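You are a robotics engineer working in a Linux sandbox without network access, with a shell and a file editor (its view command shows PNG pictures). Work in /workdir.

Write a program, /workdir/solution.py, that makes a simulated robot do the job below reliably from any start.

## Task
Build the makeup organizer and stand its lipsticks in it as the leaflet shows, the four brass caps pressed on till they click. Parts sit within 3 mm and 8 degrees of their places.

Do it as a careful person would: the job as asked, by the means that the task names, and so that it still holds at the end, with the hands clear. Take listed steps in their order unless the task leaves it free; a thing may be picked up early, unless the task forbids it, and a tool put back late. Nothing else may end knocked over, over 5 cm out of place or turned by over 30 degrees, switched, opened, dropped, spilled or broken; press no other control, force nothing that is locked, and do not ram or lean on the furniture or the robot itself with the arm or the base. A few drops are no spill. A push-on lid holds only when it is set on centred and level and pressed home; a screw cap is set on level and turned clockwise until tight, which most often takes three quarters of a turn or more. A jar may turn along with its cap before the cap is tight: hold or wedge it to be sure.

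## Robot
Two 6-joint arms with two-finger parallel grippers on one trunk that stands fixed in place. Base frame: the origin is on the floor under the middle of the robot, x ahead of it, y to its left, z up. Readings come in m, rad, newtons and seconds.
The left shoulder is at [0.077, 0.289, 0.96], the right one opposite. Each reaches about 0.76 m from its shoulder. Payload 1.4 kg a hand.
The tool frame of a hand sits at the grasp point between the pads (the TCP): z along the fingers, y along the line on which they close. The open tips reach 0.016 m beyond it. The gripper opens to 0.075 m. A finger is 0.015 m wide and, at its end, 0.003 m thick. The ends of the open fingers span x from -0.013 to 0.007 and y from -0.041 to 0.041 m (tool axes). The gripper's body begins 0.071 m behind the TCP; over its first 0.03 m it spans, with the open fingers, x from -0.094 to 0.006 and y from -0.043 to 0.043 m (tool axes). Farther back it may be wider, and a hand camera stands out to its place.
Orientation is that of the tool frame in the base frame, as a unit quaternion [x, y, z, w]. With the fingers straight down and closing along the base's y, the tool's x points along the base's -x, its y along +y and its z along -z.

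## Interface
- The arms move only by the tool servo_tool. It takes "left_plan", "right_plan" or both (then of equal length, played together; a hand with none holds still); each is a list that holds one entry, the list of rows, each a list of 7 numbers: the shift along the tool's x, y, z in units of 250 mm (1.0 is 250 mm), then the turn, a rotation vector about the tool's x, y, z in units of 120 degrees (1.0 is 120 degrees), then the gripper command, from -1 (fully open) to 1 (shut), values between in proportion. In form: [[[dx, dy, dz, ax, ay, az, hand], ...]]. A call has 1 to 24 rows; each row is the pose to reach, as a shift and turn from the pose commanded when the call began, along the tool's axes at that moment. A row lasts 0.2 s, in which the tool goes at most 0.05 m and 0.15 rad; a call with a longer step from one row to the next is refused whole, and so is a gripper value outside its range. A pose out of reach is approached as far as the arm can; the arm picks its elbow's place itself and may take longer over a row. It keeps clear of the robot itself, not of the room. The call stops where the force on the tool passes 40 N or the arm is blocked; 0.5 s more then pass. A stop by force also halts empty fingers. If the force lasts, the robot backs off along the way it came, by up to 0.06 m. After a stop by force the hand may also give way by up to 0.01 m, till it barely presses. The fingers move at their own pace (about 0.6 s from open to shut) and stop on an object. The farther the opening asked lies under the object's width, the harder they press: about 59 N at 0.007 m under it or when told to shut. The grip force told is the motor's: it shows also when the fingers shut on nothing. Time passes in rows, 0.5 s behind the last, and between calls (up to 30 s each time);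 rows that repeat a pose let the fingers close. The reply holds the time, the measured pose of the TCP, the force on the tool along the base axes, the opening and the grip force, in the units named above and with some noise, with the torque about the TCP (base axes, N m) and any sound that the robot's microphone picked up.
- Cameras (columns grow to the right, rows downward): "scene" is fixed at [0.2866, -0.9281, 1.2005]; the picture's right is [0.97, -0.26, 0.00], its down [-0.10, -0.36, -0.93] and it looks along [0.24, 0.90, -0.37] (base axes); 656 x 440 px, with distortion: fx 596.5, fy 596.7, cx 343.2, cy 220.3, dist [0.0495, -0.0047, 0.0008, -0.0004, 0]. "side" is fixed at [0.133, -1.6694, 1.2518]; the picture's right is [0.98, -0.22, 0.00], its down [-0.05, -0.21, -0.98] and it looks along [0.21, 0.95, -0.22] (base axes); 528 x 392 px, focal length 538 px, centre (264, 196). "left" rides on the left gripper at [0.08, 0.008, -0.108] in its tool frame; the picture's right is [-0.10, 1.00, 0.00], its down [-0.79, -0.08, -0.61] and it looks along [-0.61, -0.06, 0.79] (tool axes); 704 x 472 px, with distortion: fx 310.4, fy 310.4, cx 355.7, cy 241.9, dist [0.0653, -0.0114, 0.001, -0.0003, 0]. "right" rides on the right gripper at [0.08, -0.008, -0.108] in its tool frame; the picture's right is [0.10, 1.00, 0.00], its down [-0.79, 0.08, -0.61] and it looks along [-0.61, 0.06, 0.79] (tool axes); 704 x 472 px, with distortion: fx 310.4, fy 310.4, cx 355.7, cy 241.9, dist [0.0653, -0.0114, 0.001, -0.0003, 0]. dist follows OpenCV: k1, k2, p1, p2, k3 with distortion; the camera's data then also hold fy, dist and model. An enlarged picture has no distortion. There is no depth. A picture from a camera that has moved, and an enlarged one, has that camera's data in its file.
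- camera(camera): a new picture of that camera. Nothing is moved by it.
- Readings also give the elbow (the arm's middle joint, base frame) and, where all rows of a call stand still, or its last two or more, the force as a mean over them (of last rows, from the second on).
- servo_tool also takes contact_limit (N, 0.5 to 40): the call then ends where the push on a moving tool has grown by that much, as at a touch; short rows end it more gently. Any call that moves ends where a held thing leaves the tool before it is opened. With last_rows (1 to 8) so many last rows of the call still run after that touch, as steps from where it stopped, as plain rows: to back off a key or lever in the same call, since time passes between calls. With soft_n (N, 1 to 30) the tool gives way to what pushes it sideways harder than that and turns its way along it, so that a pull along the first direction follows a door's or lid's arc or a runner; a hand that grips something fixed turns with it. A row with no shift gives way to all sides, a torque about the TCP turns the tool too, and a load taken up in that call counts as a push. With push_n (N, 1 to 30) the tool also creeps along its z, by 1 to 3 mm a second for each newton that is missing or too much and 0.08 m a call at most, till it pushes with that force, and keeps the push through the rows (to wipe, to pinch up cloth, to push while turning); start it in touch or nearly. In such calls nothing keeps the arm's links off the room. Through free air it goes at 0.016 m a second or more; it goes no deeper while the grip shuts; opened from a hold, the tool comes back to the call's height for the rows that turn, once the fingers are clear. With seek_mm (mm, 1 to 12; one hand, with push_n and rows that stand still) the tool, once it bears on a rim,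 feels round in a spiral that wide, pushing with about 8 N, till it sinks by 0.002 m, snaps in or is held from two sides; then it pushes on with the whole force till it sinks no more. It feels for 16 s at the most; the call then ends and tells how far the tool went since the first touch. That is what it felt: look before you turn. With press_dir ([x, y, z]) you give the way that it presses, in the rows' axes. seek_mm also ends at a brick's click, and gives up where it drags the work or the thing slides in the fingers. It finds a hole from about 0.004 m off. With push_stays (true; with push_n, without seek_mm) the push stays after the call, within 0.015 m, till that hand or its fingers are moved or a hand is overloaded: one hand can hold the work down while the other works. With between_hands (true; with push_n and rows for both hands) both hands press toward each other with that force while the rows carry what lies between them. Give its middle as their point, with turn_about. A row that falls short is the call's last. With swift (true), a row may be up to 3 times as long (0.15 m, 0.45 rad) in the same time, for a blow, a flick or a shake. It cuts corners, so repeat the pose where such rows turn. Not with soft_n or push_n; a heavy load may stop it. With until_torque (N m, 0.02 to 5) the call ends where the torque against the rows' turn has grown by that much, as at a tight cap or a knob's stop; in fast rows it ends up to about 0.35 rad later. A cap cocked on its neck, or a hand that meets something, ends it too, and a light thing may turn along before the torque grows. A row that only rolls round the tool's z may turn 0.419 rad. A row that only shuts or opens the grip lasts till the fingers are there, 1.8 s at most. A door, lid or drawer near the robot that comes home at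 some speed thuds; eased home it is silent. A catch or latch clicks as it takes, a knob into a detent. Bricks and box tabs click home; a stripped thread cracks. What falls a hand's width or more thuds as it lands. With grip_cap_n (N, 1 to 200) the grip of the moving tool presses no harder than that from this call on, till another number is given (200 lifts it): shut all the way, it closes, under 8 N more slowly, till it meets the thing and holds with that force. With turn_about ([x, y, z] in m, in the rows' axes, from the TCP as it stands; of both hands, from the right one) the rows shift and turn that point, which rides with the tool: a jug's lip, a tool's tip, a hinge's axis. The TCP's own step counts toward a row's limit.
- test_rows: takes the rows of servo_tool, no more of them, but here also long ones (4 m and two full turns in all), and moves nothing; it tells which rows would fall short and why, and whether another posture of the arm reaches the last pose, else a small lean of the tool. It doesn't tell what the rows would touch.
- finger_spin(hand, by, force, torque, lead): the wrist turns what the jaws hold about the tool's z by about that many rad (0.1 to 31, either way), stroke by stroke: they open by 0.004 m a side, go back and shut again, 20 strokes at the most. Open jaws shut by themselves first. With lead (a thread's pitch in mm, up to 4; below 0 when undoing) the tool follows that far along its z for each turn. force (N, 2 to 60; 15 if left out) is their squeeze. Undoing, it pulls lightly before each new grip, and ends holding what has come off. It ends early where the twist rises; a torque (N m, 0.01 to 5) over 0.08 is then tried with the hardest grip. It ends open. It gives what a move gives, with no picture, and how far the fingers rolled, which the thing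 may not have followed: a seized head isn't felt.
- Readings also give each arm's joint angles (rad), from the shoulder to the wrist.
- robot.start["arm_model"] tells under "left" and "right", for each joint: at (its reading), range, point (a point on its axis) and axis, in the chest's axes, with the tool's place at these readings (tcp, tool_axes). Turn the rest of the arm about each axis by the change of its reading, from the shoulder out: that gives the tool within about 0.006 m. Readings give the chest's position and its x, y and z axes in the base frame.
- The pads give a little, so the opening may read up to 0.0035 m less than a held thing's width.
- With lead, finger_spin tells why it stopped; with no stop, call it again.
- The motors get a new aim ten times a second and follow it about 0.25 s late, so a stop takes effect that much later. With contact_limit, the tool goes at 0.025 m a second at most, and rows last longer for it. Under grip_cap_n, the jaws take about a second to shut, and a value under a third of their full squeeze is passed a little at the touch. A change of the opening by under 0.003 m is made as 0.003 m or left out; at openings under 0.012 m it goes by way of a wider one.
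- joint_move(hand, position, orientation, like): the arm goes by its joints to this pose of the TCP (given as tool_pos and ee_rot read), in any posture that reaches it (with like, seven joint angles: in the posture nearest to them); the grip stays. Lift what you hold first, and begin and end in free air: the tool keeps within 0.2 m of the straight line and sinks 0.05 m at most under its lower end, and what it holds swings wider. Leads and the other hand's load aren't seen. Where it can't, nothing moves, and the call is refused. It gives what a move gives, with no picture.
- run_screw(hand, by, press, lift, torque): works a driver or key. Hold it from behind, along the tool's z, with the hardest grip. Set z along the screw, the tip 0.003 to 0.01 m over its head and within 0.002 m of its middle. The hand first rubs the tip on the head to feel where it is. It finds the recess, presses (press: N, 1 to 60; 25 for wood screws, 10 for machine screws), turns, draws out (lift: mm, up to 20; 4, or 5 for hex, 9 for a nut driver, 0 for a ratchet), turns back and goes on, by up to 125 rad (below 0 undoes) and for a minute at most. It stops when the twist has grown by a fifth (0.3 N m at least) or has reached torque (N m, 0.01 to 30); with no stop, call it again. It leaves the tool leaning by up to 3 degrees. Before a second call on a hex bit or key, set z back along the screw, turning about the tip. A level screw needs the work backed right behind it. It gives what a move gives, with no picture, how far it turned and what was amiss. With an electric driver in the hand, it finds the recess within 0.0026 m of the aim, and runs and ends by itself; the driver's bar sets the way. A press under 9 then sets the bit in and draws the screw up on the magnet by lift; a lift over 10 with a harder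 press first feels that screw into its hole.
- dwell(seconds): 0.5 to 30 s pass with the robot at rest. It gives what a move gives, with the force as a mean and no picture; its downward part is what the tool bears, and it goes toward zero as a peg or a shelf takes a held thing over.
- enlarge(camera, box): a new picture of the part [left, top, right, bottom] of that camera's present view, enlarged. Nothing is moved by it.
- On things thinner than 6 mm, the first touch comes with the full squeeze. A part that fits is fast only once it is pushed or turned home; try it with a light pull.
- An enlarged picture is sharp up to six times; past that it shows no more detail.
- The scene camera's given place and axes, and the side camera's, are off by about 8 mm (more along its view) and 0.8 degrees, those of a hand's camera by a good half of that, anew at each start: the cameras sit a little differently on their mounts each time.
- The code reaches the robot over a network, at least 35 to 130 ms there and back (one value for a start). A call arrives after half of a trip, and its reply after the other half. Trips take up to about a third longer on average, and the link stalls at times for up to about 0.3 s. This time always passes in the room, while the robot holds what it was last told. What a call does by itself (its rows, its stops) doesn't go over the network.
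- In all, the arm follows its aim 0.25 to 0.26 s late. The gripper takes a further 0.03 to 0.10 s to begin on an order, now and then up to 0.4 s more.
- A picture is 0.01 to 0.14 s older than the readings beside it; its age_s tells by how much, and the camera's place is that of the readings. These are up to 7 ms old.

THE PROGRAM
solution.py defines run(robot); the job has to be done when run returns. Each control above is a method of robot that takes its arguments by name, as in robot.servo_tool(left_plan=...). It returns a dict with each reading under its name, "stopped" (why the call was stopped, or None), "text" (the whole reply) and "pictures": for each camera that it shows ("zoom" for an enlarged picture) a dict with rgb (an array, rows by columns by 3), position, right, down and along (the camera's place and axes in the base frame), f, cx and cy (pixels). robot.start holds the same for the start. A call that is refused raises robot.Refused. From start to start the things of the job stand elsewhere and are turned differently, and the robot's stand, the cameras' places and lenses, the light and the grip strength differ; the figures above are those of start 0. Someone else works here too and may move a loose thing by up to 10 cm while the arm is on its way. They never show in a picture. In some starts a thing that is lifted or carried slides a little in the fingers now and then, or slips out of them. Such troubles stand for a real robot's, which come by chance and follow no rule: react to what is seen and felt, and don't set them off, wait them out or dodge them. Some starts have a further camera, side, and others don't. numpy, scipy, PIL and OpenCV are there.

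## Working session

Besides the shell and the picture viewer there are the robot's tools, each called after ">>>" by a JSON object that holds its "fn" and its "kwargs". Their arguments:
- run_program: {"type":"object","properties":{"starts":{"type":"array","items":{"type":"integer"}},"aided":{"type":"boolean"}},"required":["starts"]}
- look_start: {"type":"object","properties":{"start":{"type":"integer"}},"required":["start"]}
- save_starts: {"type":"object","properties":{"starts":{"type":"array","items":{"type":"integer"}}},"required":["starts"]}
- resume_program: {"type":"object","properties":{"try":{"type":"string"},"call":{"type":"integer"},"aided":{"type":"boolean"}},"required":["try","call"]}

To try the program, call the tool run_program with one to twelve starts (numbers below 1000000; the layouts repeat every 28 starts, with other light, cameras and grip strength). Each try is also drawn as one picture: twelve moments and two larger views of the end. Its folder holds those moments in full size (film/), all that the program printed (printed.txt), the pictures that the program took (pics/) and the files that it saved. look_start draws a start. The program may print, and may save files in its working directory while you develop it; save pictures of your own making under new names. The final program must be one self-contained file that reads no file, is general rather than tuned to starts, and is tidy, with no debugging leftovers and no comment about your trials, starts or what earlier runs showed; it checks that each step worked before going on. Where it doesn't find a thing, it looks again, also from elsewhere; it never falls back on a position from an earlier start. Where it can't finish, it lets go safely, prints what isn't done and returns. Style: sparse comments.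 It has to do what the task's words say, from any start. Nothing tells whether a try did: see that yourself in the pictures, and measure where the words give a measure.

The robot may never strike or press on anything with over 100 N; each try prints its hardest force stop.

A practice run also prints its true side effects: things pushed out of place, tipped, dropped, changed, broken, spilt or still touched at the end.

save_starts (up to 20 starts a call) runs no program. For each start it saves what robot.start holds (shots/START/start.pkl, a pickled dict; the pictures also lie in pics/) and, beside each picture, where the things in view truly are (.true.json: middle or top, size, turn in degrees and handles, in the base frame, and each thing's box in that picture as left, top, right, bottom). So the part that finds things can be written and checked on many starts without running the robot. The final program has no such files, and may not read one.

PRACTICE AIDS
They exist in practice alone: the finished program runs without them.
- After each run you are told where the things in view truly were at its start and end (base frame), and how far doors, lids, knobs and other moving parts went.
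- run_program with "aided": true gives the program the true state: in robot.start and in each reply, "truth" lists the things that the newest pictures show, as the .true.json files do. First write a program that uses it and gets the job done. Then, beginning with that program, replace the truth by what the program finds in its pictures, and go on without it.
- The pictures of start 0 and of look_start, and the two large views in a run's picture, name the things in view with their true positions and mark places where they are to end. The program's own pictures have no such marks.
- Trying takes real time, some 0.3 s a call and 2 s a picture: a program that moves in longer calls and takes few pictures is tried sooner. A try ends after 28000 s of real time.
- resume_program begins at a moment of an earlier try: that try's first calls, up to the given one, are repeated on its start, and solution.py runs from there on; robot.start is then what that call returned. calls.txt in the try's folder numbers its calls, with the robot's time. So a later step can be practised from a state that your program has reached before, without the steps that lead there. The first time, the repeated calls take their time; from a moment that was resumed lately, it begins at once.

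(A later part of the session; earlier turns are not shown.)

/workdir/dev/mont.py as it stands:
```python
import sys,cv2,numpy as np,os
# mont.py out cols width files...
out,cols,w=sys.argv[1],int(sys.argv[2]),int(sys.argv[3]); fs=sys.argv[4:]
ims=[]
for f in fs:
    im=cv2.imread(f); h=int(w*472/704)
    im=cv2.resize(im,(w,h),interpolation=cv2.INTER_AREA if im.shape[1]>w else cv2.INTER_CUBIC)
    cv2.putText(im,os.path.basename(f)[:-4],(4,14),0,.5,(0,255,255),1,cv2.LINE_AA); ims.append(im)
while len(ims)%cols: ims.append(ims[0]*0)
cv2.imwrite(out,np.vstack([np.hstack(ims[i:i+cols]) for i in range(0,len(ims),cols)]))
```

```bash
cd /workdir; sed -n '420,424p;463,468p;476,479p' runs/035_start166/log.txt | grep picture; grep -n "^COLOURS" -A12 dev/src/b_shapes.py | cut -c1-200; ls runs/035_start166/snap* | tr '\n' ' ' | sed 's/runs.035_start166.//g'; cat dev/ins.sh
```

```text
  picture 323
  picture 325
  picture 357
  picture 359
  picture 373
4:COLOURS = {
5-    'table': (0, 0, .035, .035, -1.0, .5),
6-    'white': (.17, -.19, .045, .055, -.3, 1.5),
7-    'paper': (.17, -.21, .05, .07, -.1, 1.5),
8-    'wood': (.37, -.51, .05, .085, -1.1, .5),
9-    'gold': (.31, -.82, .08, .16, -1.0, .7),
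10-    'pink': (.48, -.07, .075, .045, -.7, .6),
11-    'green': (-.12, -.20, .04, .055, -1.4, .4),
12-    'red': (1.15, -.02, .22, .08, -1.2, .1),
13-    'purple': (.56, .37, .11, .11, -1.0, .2),
14-    'orange': (.72, -.55, .075, .10, -.9, .3),
15-    'dark': (.14, -.14, .06, .06, -3.0, -.4),
16-}
snap1014.pkl snap1020.pkl snap1023.pkl snap1045.pkl snap1048.pkl snap1064.pkl snap1070.pkl snap1073.pkl snap1089.pkl snap1095.pkl snap1098.pkl snap1109.pkl snap1111.pkl snap1114.pkl snap1128.pkl snap1132.pkl snap1147.pkl snap1149.pkl snap1163.pkl snap1169.pkl snap1172.pkl snap1194.pkl snap1199.pkl snap1207.pkl snap1209.pkl snap1223.pkl snap1229.pkl snap1232.pkl snap1254.pkl snap1257.pkl snap1273.pkl snap1279.pkl snap1282.pkl snap13.pkl snap1304.pkl snap1307.pkl snap1323.pkl snap1329.pkl snap1332.pkl snap1354.pkl snap1357.pkl snap1373.pkl snap1379.pkl snap1382.pkl snap1404.pkl snap1407.pkl snap1423.pkl snap1429.pkl snap1432.pkl snap1454.pkl snap1457.pkl snap1473.pkl snap1479.pkl snap1482.pkl snap1504.pkl snap1507.pkl snap1523.pkl snap1529.pkl snap1532.pkl snap1554.pkl snap17.pkl snap177.pkl snap179.pkl snap188.pkl snap206.pkl snap218.pkl snap221.pkl snap267.pkl snap277.pkl snap323.pkl snap337.pkl snap359.pkl snap37.pkl snap370.pkl snap373.pkl snap375.pkl snap410.pkl snap412.pkl snap413.pkl snap439.pkl snap448.pkl snap461.pkl snap493.pkl snap529.pkl snap550.pkl snap552.pkl snap563.pkl snap566.pkl snap568.pkl snap569.pkl snap570.pkl snap571.pkl snap584.pkl snap595.pkl snap597.pkl snap598.pkl snap599.pkl snap616.pkl snap618.pkl snap621.pkl snap623.pkl snap631.pkl snap633.pkl snap635.pkl snap638.pkl snap651.pkl snap653.pkl snap655.pkl snap660.pkl snap663.pkl snap665.pkl snap666.pkl snap667.pkl snap668.pkl snap670.pkl snap671.pkl snap672.pkl snap673.pkl snap686.pkl snap689.pkl snap69.pkl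 snap692.pkl snap695.pkl snap698.pkl snap700.pkl snap714.pkl snap720.pkl snap723.pkl snap745.pkl snap748.pkl snap75.pkl snap764.pkl snap770.pkl snap773.pkl snap795.pkl snap798.pkl snap814.pkl snap820.pkl snap823.pkl snap845.pkl snap848.pkl snap864.pkl snap870.pkl snap873.pkl snap895.pkl snap898.pkl snap914.pkl snap920.pkl snap923.pkl snap939.pkl snap945.pkl snap948.pkl snap964.pkl snap970.pkl snap995.pkl # ins.sh run name k: the k-th seat insertion of a part, compactly (every n-th drive)
awk -v name="$2" -v k=$3 -v every=${4:-1} '/picture/{n=$2} /^plan /{p=0; if(index($0,"plan " name)&&/seat/){c++; if(c==k)p=1}} p&&/drive/{d++; if(d%every==0)print; next} p&&/scene \[|watch|passed|caught|placed|^plan|TROUBLE|refit/{print n": "$0}' /workdir/runs/$1/log.txt | sed -E 's/ sd \[.*//; s/([0-9]\.[0-9])[0-9]+/\1/g; s/ +/ /g; s/drive \[[^]]*\]/d/; s/-0\.0/0/g; s/0\.0/0/g; s/\. / /g' | cut -c1-72
```

```bash
cd /workdir; python dev/mont.py /tmp/m.jpg 2 700 runs/035_start166/o323.jpg runs/035_start166/o359.jpg runs/035_start166/o373.jpg runs/035_start166/o653.jpg
```

```text
(no output)
```

View /tmp/m.jpg

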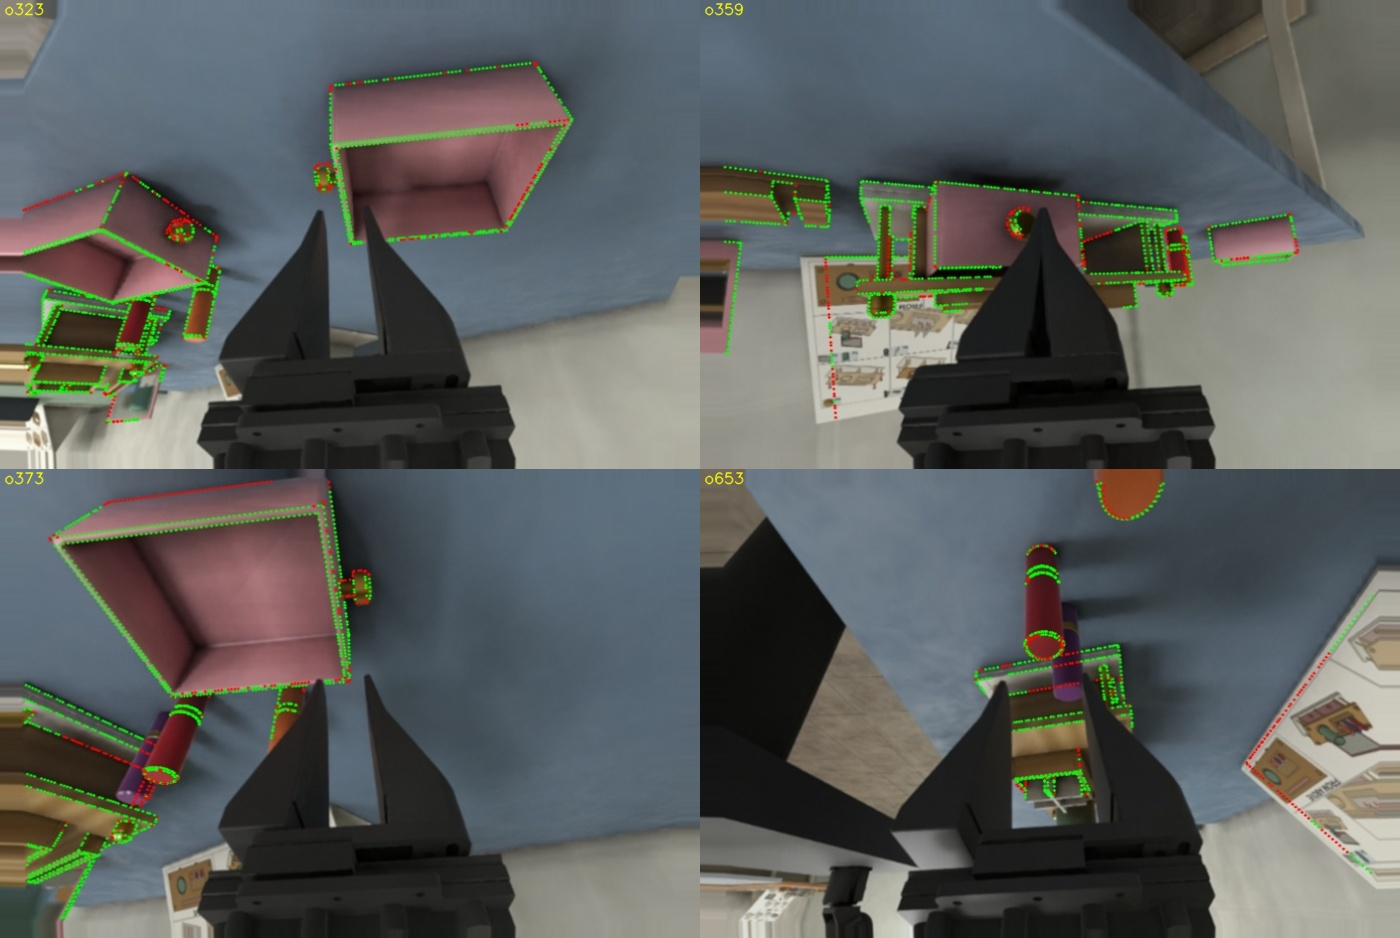

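```bash
cd /workdir; grep -n "rack for\|dragged\|now at\|nudge\|TROUBLE\|^plan \(long\|mirror\)\|site:" runs/035_start175/log.txt | cut -c1-170; echo; grep -n "nudge\|rack for\|dragged\|TROUBLE" runs/033_start160/log.txt | cut -c1-150 | tail -32
```

```text
79:site: stay 53.4 best 53.4 ideal 32.6
143:site: stay 50.3 best 32.9 ideal 32.6 left wall [0.5  0.12] -150 ['red lipstick', 'orange lipstick']
167:site: stay 51.2 best 31.6 ideal 31.3 left wall [0.5  0.12] -150 ['orange lipstick']
188:site: stay 51.0 best 30.3 ideal 30.0 left wall [0.5  0.12] -150 []
194:dragged base [-13.26  -4.93   0.97  -0.69   1.39   4.34]
201:now at [0.52 0.13 0.74] -142.89240008271193
203:site: stay 28.6 best 28.6 ideal 28.6
420:rack for cap now inf best 5.8 tried 9 of 551/1006 right [ 27.39   8.47 -28.  ] skew -16 []
427:dragged mirror rack [ 3.03 -0.97 -0.69 -0.19 -0.22 -0.76]
435:now at [ 0.64 -0.1   0.74] -30.789920285202477
532:TROUBLE the drawer is not shut 
623:plan long divider right row 28 tilt 51 skew 0 -3 cost 3.0 1.2 4.1 seat []
666:rack for short divider now inf best 40.0 tried 8 of 131/135
667:site: stay 111.0 best 20.8 ideal 20.4 left deck [0.46 0.08] 170 ['purple lipstick']
688:rack for short divider now inf best 40.0 tried 8 of 131/135
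689:site: stay 110.8 best 19.4 ideal 19.0 left deck [0.46 0.08] 170 []
695:dragged base [ 0.94 22.1  -1.28  2.37  0.17 -0.48]
700:now at [0.46 0.06 0.74] 171.71320686885701
729:TROUBLE the drawer is not shut 
861:plan mirror right row 25 tilt 51 skew -47 0 cost 2.0 0.6 2.6 seat []
1031:nudge right [-31.35 -17.3    7.47]
1035:nudged [-30.75  -8.85   7.36] 2.240417717785592
1040:TROUBLE the mirror rack has moved 
1045:nudge right [-25.97  -6.15  17.9 ]
1049:nudged [-33.87   2.35   3.31] 2.436334228340477
1055:nudge right [-17.43   1.74  20.41]
1059:nudged [-24.71   2.35  10.09] 2.3109175459121123
1065:nudge right [3.58 4.51 7.94]
1068:nudged [-0.01  8.56  5.68] 2.3162406007180016
1150:TROUBLE the red lipstick has moved 

229:dragged base [-4.79 10.11  0.89  0.99 -0.48  2.92]
534:TROUBLE the drawer is not shut 
686:TROUBLE the long divider has moved 
1082:nudge right [ 9.97 11.71 20.41]
1085:nudged [-0.14 13.47 15.13] 1.9013141392971495
1091:nudge right [ 19.94 -15.69  20.41]
1094:nudged [21.06 -3.77 13.52] 1.4820946442907372
1100:nudge right [-10.12  20.08   5.19]
1103:nudged [-3.84 10.15  8.1 ] 1.2400417268022867
1109:nudge right [ 7.46 -6.15  7.94]
1112:nudged [ 8.92 -1.07  5.47] 1.2561620740542163
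```

```bash
cd /workdir; grep -n "^plan\|TROUBLE\|placed\|took\|caught\|scene \[\|watch\|fixed \[" runs/035_start165/log.txt | sed -n '/placed deck/,/plan drawer/p' | sed 's/ sd \[/ sd[/' | cut -c1-150
```

```text
337:placed deck [-0.04 -0.72 -0.01  0.    0.01  0.03]
339:plan deck left row 4 tilt 28 skew 0 0 cost 0.4 0.3 0.8 seat []
347:took deck miss 1.2 gap 6.6 59.8
357:   watch [ 1.41  0.16 22.09  0.08 -0.2  -0.05] sd[0.1  0.08 0.08 0.06 0.05 0.05]
361:   scene [ 1.26  0.07 22.27  0.11 -0.24 -0.1 ] sd[0.06 0.06 0.06 0.06 0.03 0.03]
373:placed deck [-0.68  0.83 -0.3   0.08 -0.05  0.03]
375:plan cap right row 5 tilt 20 skew 0 0 cost 0.4 0.5 0.9 seat []
382:TROUBLE the cap is not where it was 
387:plan cap right row 4 tilt 10 skew 0 0 cost 0.5 0.5 0.9 seat []
392:took cap miss 1.2 gap 12.9 60.0
401:   watch [-0.89  0.01 13.34  0.55  0.14 -0.  ] sd[0.28 0.42 0.54 0.6  0.71 2.83]
405:   scene [-0.95 -0.14 13.47  0.38  0.29 -0.  ] sd[0.18 0.16 0.23 0.51 0.66 2.81]
410:placed cap [-0.02 -0.02  0.02 -0.    0.    0.  ]
412:plan cap left row 5 tilt 20 skew 0 0 cost 0.6 0.5 1.0 seat []
418:took cap miss 0.7 gap 12.9 59.5
427:   watch [-0.47  0.63 12.99 -0.68 -0.24 -0.  ] sd[0.43 0.24 0.38 0.64 0.55 2.33]
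431:   scene [-0.91  0.9  13.38 -0.46 -0.18 -0.  ] sd[0.16 0.12 0.13 0.57 0.54 2.31]
435:placed cap [-0.02 -0.09  0.02 -0.01  0.    0.  ]
437:plan cap right row 2 tilt 15 skew 0 0 cost 0.7 1.1 1.8 seat []
442:took cap miss 1.0 gap 13.1 59.8
452:   watch [ 1.11  0.44 20.43 -8.53  6.49  0.48] sd[0.23 0.17 1.46 0.72 1.05 4.07]
455:   scene [ 1.11  0.44 20.43 -8.53  6.49  0.48] sd[0.23 0.17 1.46 0.72 1.05 4.07]
478:   caught 2 [ 0.98  1.5  17.71 -0.18 -0.45  0.12]
483:   watch [ 0.35  1.53 18.72  3.16 -4.66  0.13] sd[0.2  0.28 1.75 1.17 0.92 4.18]
487:   fixed [ 0.2   1.07 21.39  2.99 -4.84  0.13] sd[0.16 0.16 0.24 0.78 0.79 4.18]
488:   scene [ 0.2   1.07 21.39  2.99 -4.84  0.13] sd[0.16 0.16 0.24 0.78 0.79 4.18]
528:   caught 2 [-1.57 -2.45 10.47  0.28  0.05  0.12]
531:   watch [-1.62 -2.2  11.19  0.08  0.31 -0.  ] sd[0.16 0.2  1.2  0.82 0.65 4.3 ]
534:   fixed [-1.62 -2.2  11.19  0.08  0.31 -0.  ] sd[0.16 0.2  1.2  0.82 0.65 4.3 ]
535:   scene [-1.62 -2.2  11.19  0.08  0.31 -0.  ] sd[0.16 0.2  1.2  0.82 0.65 4.3 ]
538:   watch [-1.61 -2.12 11.1  -0.63 -0.1  -0.  ] sd[0.12 0.21 0.98 0.86 0.51 4.3 ]
541:   scene [-1.61 -2.12 11.1  -0.63 -0.1  -0.  ] sd[0.12 0.21 0.98 0.86 0.51 4.3 ]
585:   caught 2 [-1.71 -1.29 12.11  2.95  2.13  0.  ]
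590:   watch [-2.03 -1.27 12.39  0.52 -0.51  0.  ] sd[0.19 0.26 1.63 1.11 0.84 4.42]
594:   fixed [-0.95 -1.78 -1.69 -7.36  8.58  0.56] sd[0.16 0.2  0.3  1.02 0.84 5.32]
595:   scene [-0.95 -1.78 -1.69 -7.36  8.58  0.56] sd[0.16 0.2  0.3  1.02 0.84 5.32]
631:   caught 2 [ 3.53 -3.15 19.62  1.97  0.78 -0.23]
632:TROUBLE the cap did not go in 
646:   watch [ 4.55  3.44 14.8   0.77 -0.49  0.  ] sd[0.15 0.15 0.91 0.57 0.61 6.11]
649:   scene [ 4.55  3.44 14.8   0.77 -0.49  0.  ] sd[0.15 0.15 0.91 0.57 0.61 6.11]
652:   watch [ 5.11  2.53 15.49  0.58 -0.25  0.  ] sd[0.13 0.13 0.83 0.51 0.53 6.11]
655:   scene [ 5.11  2.53 15.49  0.58 -0.25  0.  ] sd[0.13 0.13 0.83 0.51 0.53 6.11]
658:   watch [ 5.05  2.6  15.4   0.29 -0.26  0.  ] sd[0.13 0.12 0.78 0.48 0.51 6.12]
661:   scene [ 5.05  2.6  15.4   0.29 -0.26  0.  ] sd[0.13 0.12 0.78 0.48 0.51 6.12]
685:   caught 2 [ 7.7   2.2   9.13  1.38  0.67 -0.32]
688:   watch [ 5.69  3.13 12.42 -0.35 -0.16 -0.  ] sd[0.17 0.18 1.23 0.64 0.7  6.2 ]
691:   fixed [ 5.69  3.13 12.42 -0.35 -0.16 -0.  ] sd[0.17 0.18 1.23 0.64 0.7  6.2 ]
692:   scene [ 5.69  3.13 12.42 -0.35 -0.16 -0.  ] sd[0.17 0.18 1.23 0.64 0.7  6.2 ]
695:   watch [ 5.43  2.89 13.7   0.04 -0.35  0.  ] sd[0.16 0.15 0.99 0.55 0.59 6.2 ]
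698:   scene [ 5.43  2.89 13.7   0.04 -0.35  0.  ] sd[0.16 0.15 0.99 0.55 0.59 6.2 ]
701:   watch [ 5.37  2.82 13.81  0.06 -0.34  0.  ] sd[0.15 0.14 0.88 0.51 0.55 6.2 ]
704:   scene [ 5.37  2.82 13.81  0.06 -0.34  0.  ] sd[0.15 0.14 0.88 0.51 0.55 6.2 ]
731:   caught 2 [ 2.52  8.38  9.39  0.37  0.08 -0.35]
736:   watch [ 2.31  6.94 12.95  1.45 -0.14  0.  ] sd[0.21 0.19 1.56 0.83 0.91 6.28]
739:   fixed [ 2.31  6.94 12.95  1.45 -0.14  0.  ] sd[0.21 0.19 1.56 0.83 0.91 6.28]
740:   scene [ 2.31  6.94 12.95  1.45 -0.14  0.  ] sd[0.21 0.19 1.56 0.83 0.91 6.28]
743:   watch [ 1.91  6.88 13.71  1.16  0.36 -0.  ] sd[0.15 0.14 1.07 0.57 0.63 6.29]
746:   scene [ 1.91  6.88 13.71  1.16  0.36 -0.  ] sd[0.15 0.14 1.07 0.57 0.63 6.29]
749:   watch [ 1.58  6.75 14.07  1.43  0.59 -0.01] sd[0.14 0.13 0.91 0.51 0.56 6.29]
752:   scene [ 1.58  6.75 14.07  1.43  0.59 -0.01] sd[0.14 0.13 0.91 0.51 0.56 6.29]
788:   caught 2 [ 3.41  4.57 10.55  0.52 -0.56 -0.12]
792:   watch [ 1.57  7.72 12.87  1.06 -0.15  0.  ] sd[0.19 0.19 1.24 0.65 0.71 6.37]
795:   fixed [ 1.57  7.72 12.87  1.06 -0.15  0.  ] sd[0.19 0.19 1.24 0.65 0.71 6.37]
796:   scene [ 1.57  7.72 12.87  1.06 -0.15  0.  ] sd[0.19 0.19 1.24 0.65 0.71 6.37]
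799:   watch [ 1.36  6.68 14.17  1.26  0.18 -0.  ] sd[0.16 0.16 0.99 0.55 0.6  6.37]
802:   scene [ 1.36  6.68 14.17  1.26  0.18 -0.  ] sd[0.16 0.16 0.99 0.55 0.6  6.37]
805:   watch [ 1.29  6.62 14.55  1.33  0.35 -0.  ] sd[0.15 0.14 0.87 0.52 0.55 6.37]
808:   scene [ 1.29  6.62 14.55  1.33  0.35 -0.  ] sd[0.15 0.14 0.87 0.52 0.55 6.37]
860:   caught 2 [-2.11 -3.72 10.58 -2.6  -1.51  0.09]
861:TROUBLE the cap did not go in 
871:   caught 2 [ 0.52  5.09 13.49  1.29  0.45 -0.27]
877:placed cap [-3.75  9.68  0.02  0.01  0.02 -0.  ]
879:plan cap right row 3 tilt 0 skew 0 0 cost 0.4 1.2 1.7 seat []
888:TROUBLE the cap is not where it was 
894:plan cap right row 1 tilt 28 skew 0 0 cost 1.0 1.1 2.1 seat []
900:took cap miss 1.5 gap 12.9 60.6
914:   watch [-2.44 -1.89 14.56 -0.81  1.79  0.01] sd[0.14 0.14 0.82 0.56 0.51 2.42]
917:   scene [-2.44 -1.89 14.56 -0.81  1.79  0.01] sd[0.14 0.14 0.82 0.56 0.51 2.42]
920:   watch [-1.6  -2.59 12.94 -0.62  1.35  0.01] sd[0.14 0.13 0.76 0.47 0.51 2.37]
923:   scene [-1.6  -2.59 12.94 -0.62  1.35  0.01] sd[0.14 0.13 0.76 0.47 0.51 2.37]
959:   caught 2 [-0.49 -2.42  6.24  1.88  1.65  0.02]
962:   watch [ 0.6  -0.86 14.44 -0.12  0.44  0.  ] sd[0.24 0.2  1.31 0.62 0.66 2.56]
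965:   fixed [ 0.6  -0.86 14.44 -0.12  0.44  0.  ] sd[0.24 0.2  1.31 0.62 0.66 2.56]
970:   scene [ 0.43 -1.21  9.27 -1.79 -1.37 -0.02] sd[0.77 0.87 0.95 1.36 0.98 3.91]
977:placed cap [-0.02 -0.03  0.01  0.01  0.01 -0.  ]
979:plan cap left row 17 tilt 55 skew 0 0 cost 2.2 1.0 3.2 seat []
984:took cap miss 1.0 gap 13.1 60.0
989:TROUBLE no free route for the left arm 
999:   watch [-2.61  2.24 15.2  -0.21  0.54  0.  ] sd[0.75 0.14 0.08 0.61 0.84 3.06]
1003:   scene [-3.76  2.05 15.25  0.04  0.85 -0.  ] sd[0.24 0.08 0.07 0.56 0.73 3.05]
1007:   watch [ 0.24  0.43 13.24 -0.02  0.11  0.  ] sd[0.42 0.1  0.08 0.46 0.77 3.05]
1011:   scene [ 0.65  0.52 13.33  0.71 -0.97  0.01] sd[0.27 0.09 0.08 0.58 0.91 4.12]
1033:placed cap [-0.02 -0.05 -0.    0.   -0.    0.  ]
1035:plan drawer left row 22 tilt 10 skew 0 0 cost 0.3 0.4 0.7 seat []
```

```bash
cd /workdir; ls dev dev/src; wc dev/src/*; cat dev/build.sh; cat dev/entry_full.py
```

```text
dev:
arm.py
build.sh
cad.py
cadfit.py
calib1.py
calib2.py
calib3.py
calib4.py
ck.py
core.py
drawers.py
dry.py
dryall.sh
dyn.py
ed.py
entry_full.py
entry_res.py
err.py
fake.py
final.py
hook.py
ins.sh
jumps.py
kin.py
l.sh
lag.py
lib0.py
lip.py
lipprof.py
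lipprof2.py
lipprof3.py
lipprof4.py
mont.py
moves.py
pic.py
rel.py
replay.py
sim.py
src
src_021
src_029
src_032
src_033
src_035
src_bak1
stat.py
truth.py
v0.py

dev/src:
a_geometry.py
b_shapes.py
c_vision.py
d_arm.py
e_scene.py
f_plan.py
fz_fit.py
g_work.py
   109    412   2794 dev/src/a_geometry.py
   237   2146  13989 dev/src/b_shapes.py
   296   1966  15420 dev/src/c_vision.py
   256   1776  14157 dev/src/d_arm.py
   316   2113  18302 dev/src/e_scene.py
   635   5721  42928 dev/src/f_plan.py
   117    819   6075 dev/src/fz_fit.py
   646   3722  33190 dev/src/g_work.py
  2612  18675 146855 total
cd /workdir; cat dev/src/*.py dev/hook.py ${1:-/tmp/e.py} > solution.py; python -c "
import time; t=time.time(); exec(open('/workdir/solution.py').read()); print('built',time.time()-t)"
def run(robot):
    cv2.setNumThreads(1); robot=Recorder(robot); S=Builder(robot); loop(S,85,1500)
```

```bash
cd /workdir; cat dev/src/e_scene.py
```

```text
# ---------------------------------------------------------------- the table and what is on it

ON_TABLE = np.array([1, 1, 0, 0, 0, 1])
IN_SLOT = (.4, 1, .2, .3, 1, .4)
LEANING = turn(EX * -30 * DEG)
HALF_TURNS = {BASE: spin(np.pi), DECK: spin(np.pi), DRAWER: mm(0, 15.2, 0) @ spin(np.pi),
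              **{shape: pose(2 * shape.centre) @ turn(EY * np.pi) for shape in LYING}}
KNOB = np.array([[0, -58, 23], [4, -58, 23], [-4, -58, 23], [0, -58, 27], [0, -58, 19]]) * MM
CELL = 5 * MM
GRID = np.stack(np.meshgrid(np.arange(.1, 1.05, CELL), np.arange(-1, 1, CELL), TABLE), -1)[:, :, 0]


def cells(P):
    return np.rint((P[..., :2] - GRID[0, 0, :2]) / CELL).clip(0, np.array(GRID.shape[1::-1]) - 1).astype(np.int32)


class Scene:
    def __init__(self, robot):
        self.robot, self.belief, self.arms, self.bodies = robot, Belief(), [], []
        self.arms = [Arm(self, name) for name in ('left', 'right')]
        self.fixed = [Camera(self.belief, None, picture_pose(picture), [10, 10, 18, .9, .9, .9], name, picture)
                      for name, picture in robot.start['pictures'].items() if name in ('scene', 'side')]
        self.base, self.deck = self.add('base', BASE), self.add('deck', DECK)
        self.drawers = [self.add('drawer', DRAWER) for _ in range(2)]
        self.leaflet = self.add('leaflet', LEAFLET)
        self.racks = [self.add('wall rack', WALL_RACK), self.add('mirror rack', MIRROR_RACK)]
        self.walls = [self.add('wall', WALL, self.racks[0], x) for x in (0, 45, 90)]
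        self.shorts = [self.add('short divider', SHORT, self.racks[0], x) for x in (130, 170)]
        self.long, self.mirror = self.add('long divider', LONG, self.racks[1], 0), self.add('mirror', MIRROR, self.racks[1], 40)
        self.cup = self.add('cup', CUP)
        self.lipsticks = [self.add(shape.colour + ' lipstick', shape) for shape in LIPSTICKS]
        self.caps = [self.add('cap', CAP) for _ in range(4)]
        self.bare, self.glimpses, self.seen, self.sounds = np.zeros(GRID.shape[:2], np.uint8), [], [], ''

    def add(self, name, shape, rack=None, x=0):
        body = Body(self.belief, name, shape)
        if rack:
            across = spin(-90 * DEG * (shape.high[0] > shape.high[1]))
            body.put(rack, mm(x, 0, 5) @ across, IN_SLOT, inv(across) @ mm(0, 0, 5))
            body.play = (1, 3, .3, .5, 5, 1), inv(across)
        self.bodies.append(body)
        return body

    def family(self, body):
        return [body] + [b for child in self.bodies if child.parent is body for b in self.family(child)]

    def call(self, name, **arguments):
        reply = getattr(self.robot, name)(**arguments)
        self.sounds += str(reply.get('heard', ''))
        if 'left_tool_pos' in reply:
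            for arm in self.arms:
                arm.read(reply)
        return reply

    def shoot(self, camera, points=None):
        """A picture; enlarged about the points, if any."""
        if points is None:
            picture = self.call('camera', camera=camera.name)['pictures'][camera.name]
        else:
            plain = camera.plain
            u, size = plain.project(apply(inv(camera.pose()), points)), np.array([plain.w, plain.h])
            half = size / 2 * np.clip(((np.ptp(u, axis=0) + 30) / size).max(), .3 if camera.parent else .18, 1)
            middle = ((u.max(0) + u.min(0)) / 2).clip(half, size - half)
            box = np.r_[middle - half, middle + half].round().astype(int).tolist()
            picture = self.call('enlarge', camera=camera.name, box=box)['pictures']['zoom']
        for arm in self.arms:
            if arm.camera is camera:
                arm.note(arm.ideal_ik(picture_pose(picture) @ inv(arm.mount))[0])
        view = View(picture, camera)
        if len(camera.samples) < 4 and points is None:
            grid = np.stack(np.meshgrid(np.linspace(.36, .74, 30), np.linspace(-.5, .6, 60), TABLE), -1).reshape(-1, 3)
            grid = grid[~hidden(camera.pose()[:3, 3], grid, *self.blockers())]
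            rgb = view.at(view.image * view.valid[..., None], view.project(apply(inv(camera.pose()), grid)))
            camera.samples.append(rgb[rgb.min(1) > 10])
            rgb = np.vstack(camera.samples)
            if len(rgb) > 30:
                blue = rgb[:, 2] / rgb[:, 0]
                camera.table_colour = np.median(rgb[blue > .93 * np.percentile(blue, 75)], axis=0)
        return view

    def blockers(self):
        others = [(b, b.shape, b.pose(), .7 * MM) for b in self.bodies if b.known] + [(None, PEDESTAL, I4, 5 * MM)]
        for arm in self.arms:
            others += [(arm.fingers, shape, T, MM) for shape, T in hand(arm.tool.pose(), arm.gap)]
        return others, np.vstack([arm.balls(arm.q) for arm in self.arms])

    def open_pixels(self, view):
        """Mask of the pixels that nothing known accounts for."""
        others, balls = self.blockers()
        eye = view.camera.pose()[:3, 3]
        arms = [(BALL, pose(b)) for b in balls if np.linalg.norm(b - eye) > .2]
        return view.valid > view.cover([(shape, T) for _, shape, T, _ in others] + arms, 4)

    def guesses(self, view, body, free, rest):
        """Poses on the table at which the body and what it carries would fill a patch of their colours."""
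        family, back = self.family(body), inv(view.camera.pose())
        places = [rest @ inv(body.pose()) @ b.pose() for b in family]
        inner = [apply(T, b.shape.inner[:12 + 48 // len(family)]) for b, T in zip(family, places)]
        hull = np.vstack([apply(T, b.shape.bulk) for b, T in zip(family, places)])
        hull = hull[ConvexHull(hull).vertices]
        hull, centre, size = hull[thin(len(hull), 24)], np.vstack(inner).mean(0), np.linalg.norm(np.vstack(inner).std(0))
        likes = [view.like(b.shape.colour) * free for b in family]
        fills = [(like - .8 * view.like('table') - .3) * free for like in likes]
        around = np.max(likes, axis=0) / min(len(family), 2) + (1 - view.like('table')) * free * (.8 if body.shape is CAP else .1)
        turns = rest is not I4 or len(body.shape.boxes) > 0
        count, Z = 6000 // len(family) if turns else 600, np.zeros((0, 3))
        for like, points in zip(likes, inner):
            u = np.argwhere(cv2.blur(like, (3, 3)) > .6)[:, ::-1]
            if len(u):
                yaw = RANDOM.uniform(-np.pi, np.pi, count) * turns
                point = points[RANDOM.integers(len(points), size=count)]
                P = view.ground(u[RANDOM.integers(len(u), size=count)], TABLE + point[:, 2:])
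                Z = np.r_[Z, np.c_[(P - np.einsum('nij,nj->ni', spin(yaw)[:, :3, :3], point - centre))[:, :2], yaw]]
        rose = spin(np.arange(16) * 22.5 * DEG)[:, :2, 0]

        def placed(Z):
            return pose(np.c_[Z[:, :2], np.full(len(Z), TABLE)]) @ spin(Z[:, 2]) @ pose(-centre * [1, 1, 0])

        def best(Z, margin, most):
            Z = Z[(Z[:, 0] > .2) & (Z[:, 0] < .9) & (abs(Z[:, 1]) < .85)]
            T, kept = back @ placed(Z), []
            rim = view.project(apply(T, hull))
            rim = np.take_along_axis(rim, (rim @ rose.T).argmax(1)[..., None], 1)
            rim = np.concatenate([rim + margin * rose, (rim + np.roll(rim, 1, 1)) / 2 + margin * unit(rose + np.roll(rose, 1, 0))], 1)
            values = np.hstack([view.at(fill, view.project(apply(T, points))) for fill, points in zip(fills, inner)])
            score = values.mean(1) / np.maximum((values != 0).mean(1), .6) / .7 - view.at(around, rim).mean(1)
            while len(kept) < most and score.max(initial=0) > .05:
                z = Z[score.argmax()]
                kept.append([*z, score.max()])
                score[(np.linalg.norm(Z[:, :2] - z[:2], axis=1) < size) & (abs(wrap(Z[:, 2] - z[2])) < 40 * DEG)] = -9
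            return np.reshape(kept, (-1, 4))

        Z = best(Z, 5, 10)
        for share in (.2, .1, .04):
            noise = RANDOM.normal(size=(120, 1, 3)) * share * [size, size, turns] * (np.arange(120) > 0)[:, None, None]
            Z = best((Z[:, :3] + noise).reshape(-1, 3), 3, 8)
        return [(z[3], T @ rest) for z, T in zip(Z, placed(Z)) if z[3] > max(.3, .7 * Z[0, 3])]

    def find(self, view, body, rest=I4):
        """Looks for a body anywhere on the table, standing or in the given pose of rest."""
        family = self.family(body)
        before, saved, results = (body.parent, body.known), self.belief.save(), []
        for b in family:
            b.known = False
        guesses = self.guesses(view, body, self.open_pixels(view), rest)
        for b in family:
            b.known = True
        for score, T in guesses[:4]:
            self.belief.restore(saved)
            body.put(None, T, [100, 100, .2, .1, .1, 60 * (rest is not I4 or len(body.shape.boxes) > 0)], inv(rest))
            fit = Fit(view, family, self.blockers)
            found = fit.run(.58, 8) and fit.evidence > min(body.shape.radius * (700 if len(body.shape.boxes) else 400 if rest is I4 else 300) + 2, 45)
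            log('   guess', body.name, round(score, 2), T[:2, 3], round(heading(T) / DEG), found, round(fit.quality, 2), fit.count, round(fit.evidence))
            if found:
                results.append((fit.evidence * score, self.belief.save()))
        self.belief.restore(max(results, key=lambda r: r[0])[1] if results else saved)
        if results:
            body.sense, body.credit, body.play = 99 * (body.shape in LYING and rest is I4), 1, (LOOSE, inv(rest))
            self.check_sense(view, body)
        else:
            body.parent = before[0]
            for b in family:
                b.known = before[1]
        return bool(results)

    def knob_evidence(self, view, drawer):
        X, eye, (others, balls) = apply(drawer.pose(), KNOB), view.camera.pose()[:3, 3], self.blockers()
        X = X[~hidden(eye, X, [o for o in others if o[0] is not drawer] + [(drawer, DRAWER_BLOCK, drawer.pose(), MM)], balls)]
        chart = (view.like('gold') - .5 * view.like('pink') - .5 * view.like('table')) * view.valid
        return 8 * view.at(chart, view.project(apply(inv(view.camera.pose()), X))).sum()

    def check_sense(self, view, body):
        """Weighs a loose body's pose against the one turned half round, which looks much the same."""
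        if body.shape not in HALF_TURNS or body.parent or body.sense > 60:
            return
        saved, evidence = self.belief.save(), []
        for T in (I4, HALF_TURNS[body.shape]):
            body.shift(T)
            if body.shape is DRAWER:
                evidence.append(self.knob_evidence(view, body) * (1 if view.camera.parent else .3))
            else:
                body.blur(ON_TABLE, body.play[1])
                fit = Fit(view, [body], self.blockers)
                fit.run()
                evidence.append(fit.evidence)
            self.belief.restore(saved)
        body.sense += evidence[0] - evidence[1]
        log('   sense', body.name, np.round(evidence), round(body.sense))
        if body.sense < 0:
            body.shift(HALF_TURNS[body.shape])
            body.blur(ON_TABLE, body.play[1])
            body.sense *= -1

    def refit(self, view, body, quality):
        """Fits a body that may have moved; True if it then matches clearly better."""
        saved, results = self.belief.save(), []
        for _ in range(3):
            body.blur(*body.play)
            fit = Fit(view, [b for b in self.family(body) if b.known], self.blockers)
            if fit.run(max(.42, quality + .08)):
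                results.append((fit.evidence, self.belief.save()))
            self.belief.restore(saved)
            if fit.quality > .62:
                break
        if results:
            self.belief.restore(max(results, key=lambda r: r[0])[1])
        return bool(results)

    def gone(self, view, body):
        """Whether something else shows where the body should be."""
        X = apply(body.pose(), body.shape.inner[:60])
        others, balls = self.blockers()
        X = X[~hidden(view.camera.pose()[:3, 3], X, [o for o in others if o[0] not in self.family(body)], balls)]
        u = view.project(apply(inv(view.camera.pose()), X))
        others = ('table', 'wood', 'white') if body.shape in LIPSTICKS + [CUP] else ('table',)
        return view.at(np.max([view.like(colour) for colour in others], 0) * view.valid, u).sum() > 14 + 4 * len(others[1:])

    def look(self, camera, points=None):
        """Takes a picture and fits what is known to it. Gives the view and the bodies that were confirmed."""
        view = self.shoot(camera, points)
        self.seen = self.digest(view)
        return view, self.seen

    def digest(self, view):
        camera = view.camera
        for arm in self.arms:
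            if arm.camera is camera and arm.aligned < 2 and arm.gap > .074:
                arm.aligned += bool(Fit(view, [arm.fingers], lambda: ([], np.zeros((0, 3)))).run(.6))
                log('  fingers', arm.aligned, twist(inv(arm.mount) @ camera.local) / np.repeat([MM, DEG], 3))
        C = np.array([apply(inv(camera.pose()) @ b.pose(), b.shape.centre) for b in self.bodies])
        shown = [b for b, c, u in zip(self.bodies, C, view.project(C)) if b.known and c[2] > 0 and b is not self.leaflet
                 and (abs(u - [view.w / 2, view.h / 2]) < np.array([view.w, view.h]) / 2 + b.shape.radius / c[2] * view.f).all()]
        saved, fit = self.belief.save(), Fit(view, shown, self.blockers)
        if not shown or not fit.run(0):
            return []
        log('  look', camera.name, ' '.join('%s %.2f/%d' % (b.name[:8], q, n) for b, q, n in zip(shown, fit.qualities, fit.amounts) if n))
        quality, amount = dict(zip(shown, fit.qualities)), dict(zip(shown, fit.amounts))
        for body in shown:
            family = [b for b in self.family(body) if b in shown]
            quality[body] = max(quality[body], sum(quality[b] * amount[b] for b in family) / (sum(amount[b] for b in family) + 1e-9))
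        seen = [b for b in shown if quality[b] > .5 and amount[b] > 6]
        missed = [b for b in shown if quality[b] <= .5 and amount[b] > 10]
        if missed:
            self.belief.restore(saved)
            if seen and not Fit(view, seen, self.blockers).run():
                seen = []
        for body in missed if camera.parent else ():
            if body.known and body.play and amount[body] > 16 and self.refit(view, body, quality[body]):
                seen.append(body)
                log('   refit', body.name)
            elif self.gone(view, body):
                body.credit -= body.parent is None
                log('   missed', body.name, body.credit)
                if body.credit <= 0 and body.parent is None:
                    for b in self.family(body):
                        b.known = False
            elif quality[body] > .36 and amount[body] > 40 and Fit(view, [body], self.blockers).run(.36):
                seen.append(body)
                log('   faint', body.name)
        for body in seen:
            body.credit = min(body.credit + 1, 2)
            self.check_sense(view, body)
        for a, b in itertools.permutations(self.caps, 2):
            if a.known and b.parent is None and np.linalg.norm(a.pose()[:3, 3] - b.pose()[:3, 3]) < .011:
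                b.known = False
        return seen

    def scan(self, camera):
        """Looks, and searches the picture for whatever is missing."""
        view = self.look(camera)[0]
        for body in self.bodies:
            for rest in body.rests:
                if not body.known and body.parent is None and body is not self.leaflet:
                    self.find(view, body, rest)
        if not self.leaflet.known:
            self.glimpses.append((view, inv(camera.pose()), self.open_pixels(view) * (view.like('paper') - view.like('table') - .15)))
        if camera.parent:
            self.bare |= view.at(view.like('table') * view.valid, view.project(apply(inv(camera.pose()), GRID))) > .6
        view.maps = {}
        return view

    def find_leaflet(self):
        """The pose at which the leaflet covers its print, and no more, in all pictures so far."""
        x, z = (a.ravel() for a in np.meshgrid(np.linspace(-.22, .22, 12), np.linspace(-.02, .3, 9)))
        points, inside = apply(LEANING, np.c_[x, 0 * x, z]), (abs(x) < .2) & (z > 0)
        points[:, 2] = points[:, 2].clip(0)
        Z = RANDOM.uniform([.55, -.35, -130 * DEG], [.92, .5, -50 * DEG], (3000, 3))
        for size in (.03, .015, .006, 0):
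            T = pose(np.c_[Z[:, :2], np.full(len(Z), TABLE + .005)]) @ spin(Z[:, 2])
            score = sum(view.at(chart, view.project(apply(back @ T, points))) @ (2. * inside - 1)
                        for view, back, chart in self.glimpses)
            best = np.argsort(-score)[:12]
            Z = np.vstack([Z[best], (Z[best] + RANDOM.normal(size=(50, 12, 3)) * size * [1, 1, 4]).reshape(-1, 3)])
        log('leaflet', Z[0], score.max())
        # The outline then settles on the edges between the sheet and whatever is not white.
        Z, points = Z[:1], apply(LEANING, np.c_[x, 0 * x, z].clip([-.2, 0, 0], [.2, 0, .3])[~inside])
        outward = apply(LEANING, np.c_[np.sign(x) * (abs(x) > .2), 0 * x, -1. * (z < 0)][~inside])
        for size in (.03, .02, .01, .005, .003):
            Z = np.vstack([Z, (Z + RANDOM.normal(size=(600 // len(Z), len(Z), 3)) * size * [.5, 1, 3]).reshape(-1, 3)])
            T = pose(np.c_[Z[:, :2], np.full(len(Z), TABLE + .005)]) @ spin(Z[:, 2])
            score = sum(np.sign(d) * view.at(view.image[..., 0] * (chart != 0), view.project(apply(back @ T, points - outward * d))).sum(1)
                        for view, back, chart in self.glimpses for d in (-.012, -.005, .005, .012))
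            Z = Z[np.argsort(-score)[:10]]
        self.leaflet.put(None, T[score.argmax()] @ LEANING, 0)
        self.leaflet.known, self.glimpses = True, []
        log('leaflet', Z[0], score.max())

    def table_mask(self):
        count, labels, sizes, _ = cv2.connectedComponentsWithStats(cv2.morphologyEx(self.bare, cv2.MORPH_OPEN, np.ones((5, 5))))
        mask = np.zeros_like(self.bare)
        if count > 1:
            inside = np.argwhere(labels == 1 + sizes[1:, cv2.CC_STAT_AREA].argmax())[:, ::-1]
            cv2.fillConvexPoly(mask, cv2.convexHull(inside.astype(np.int32)), 1)
        return cv2.erode(mask, np.ones((7, 7))) > 0
```

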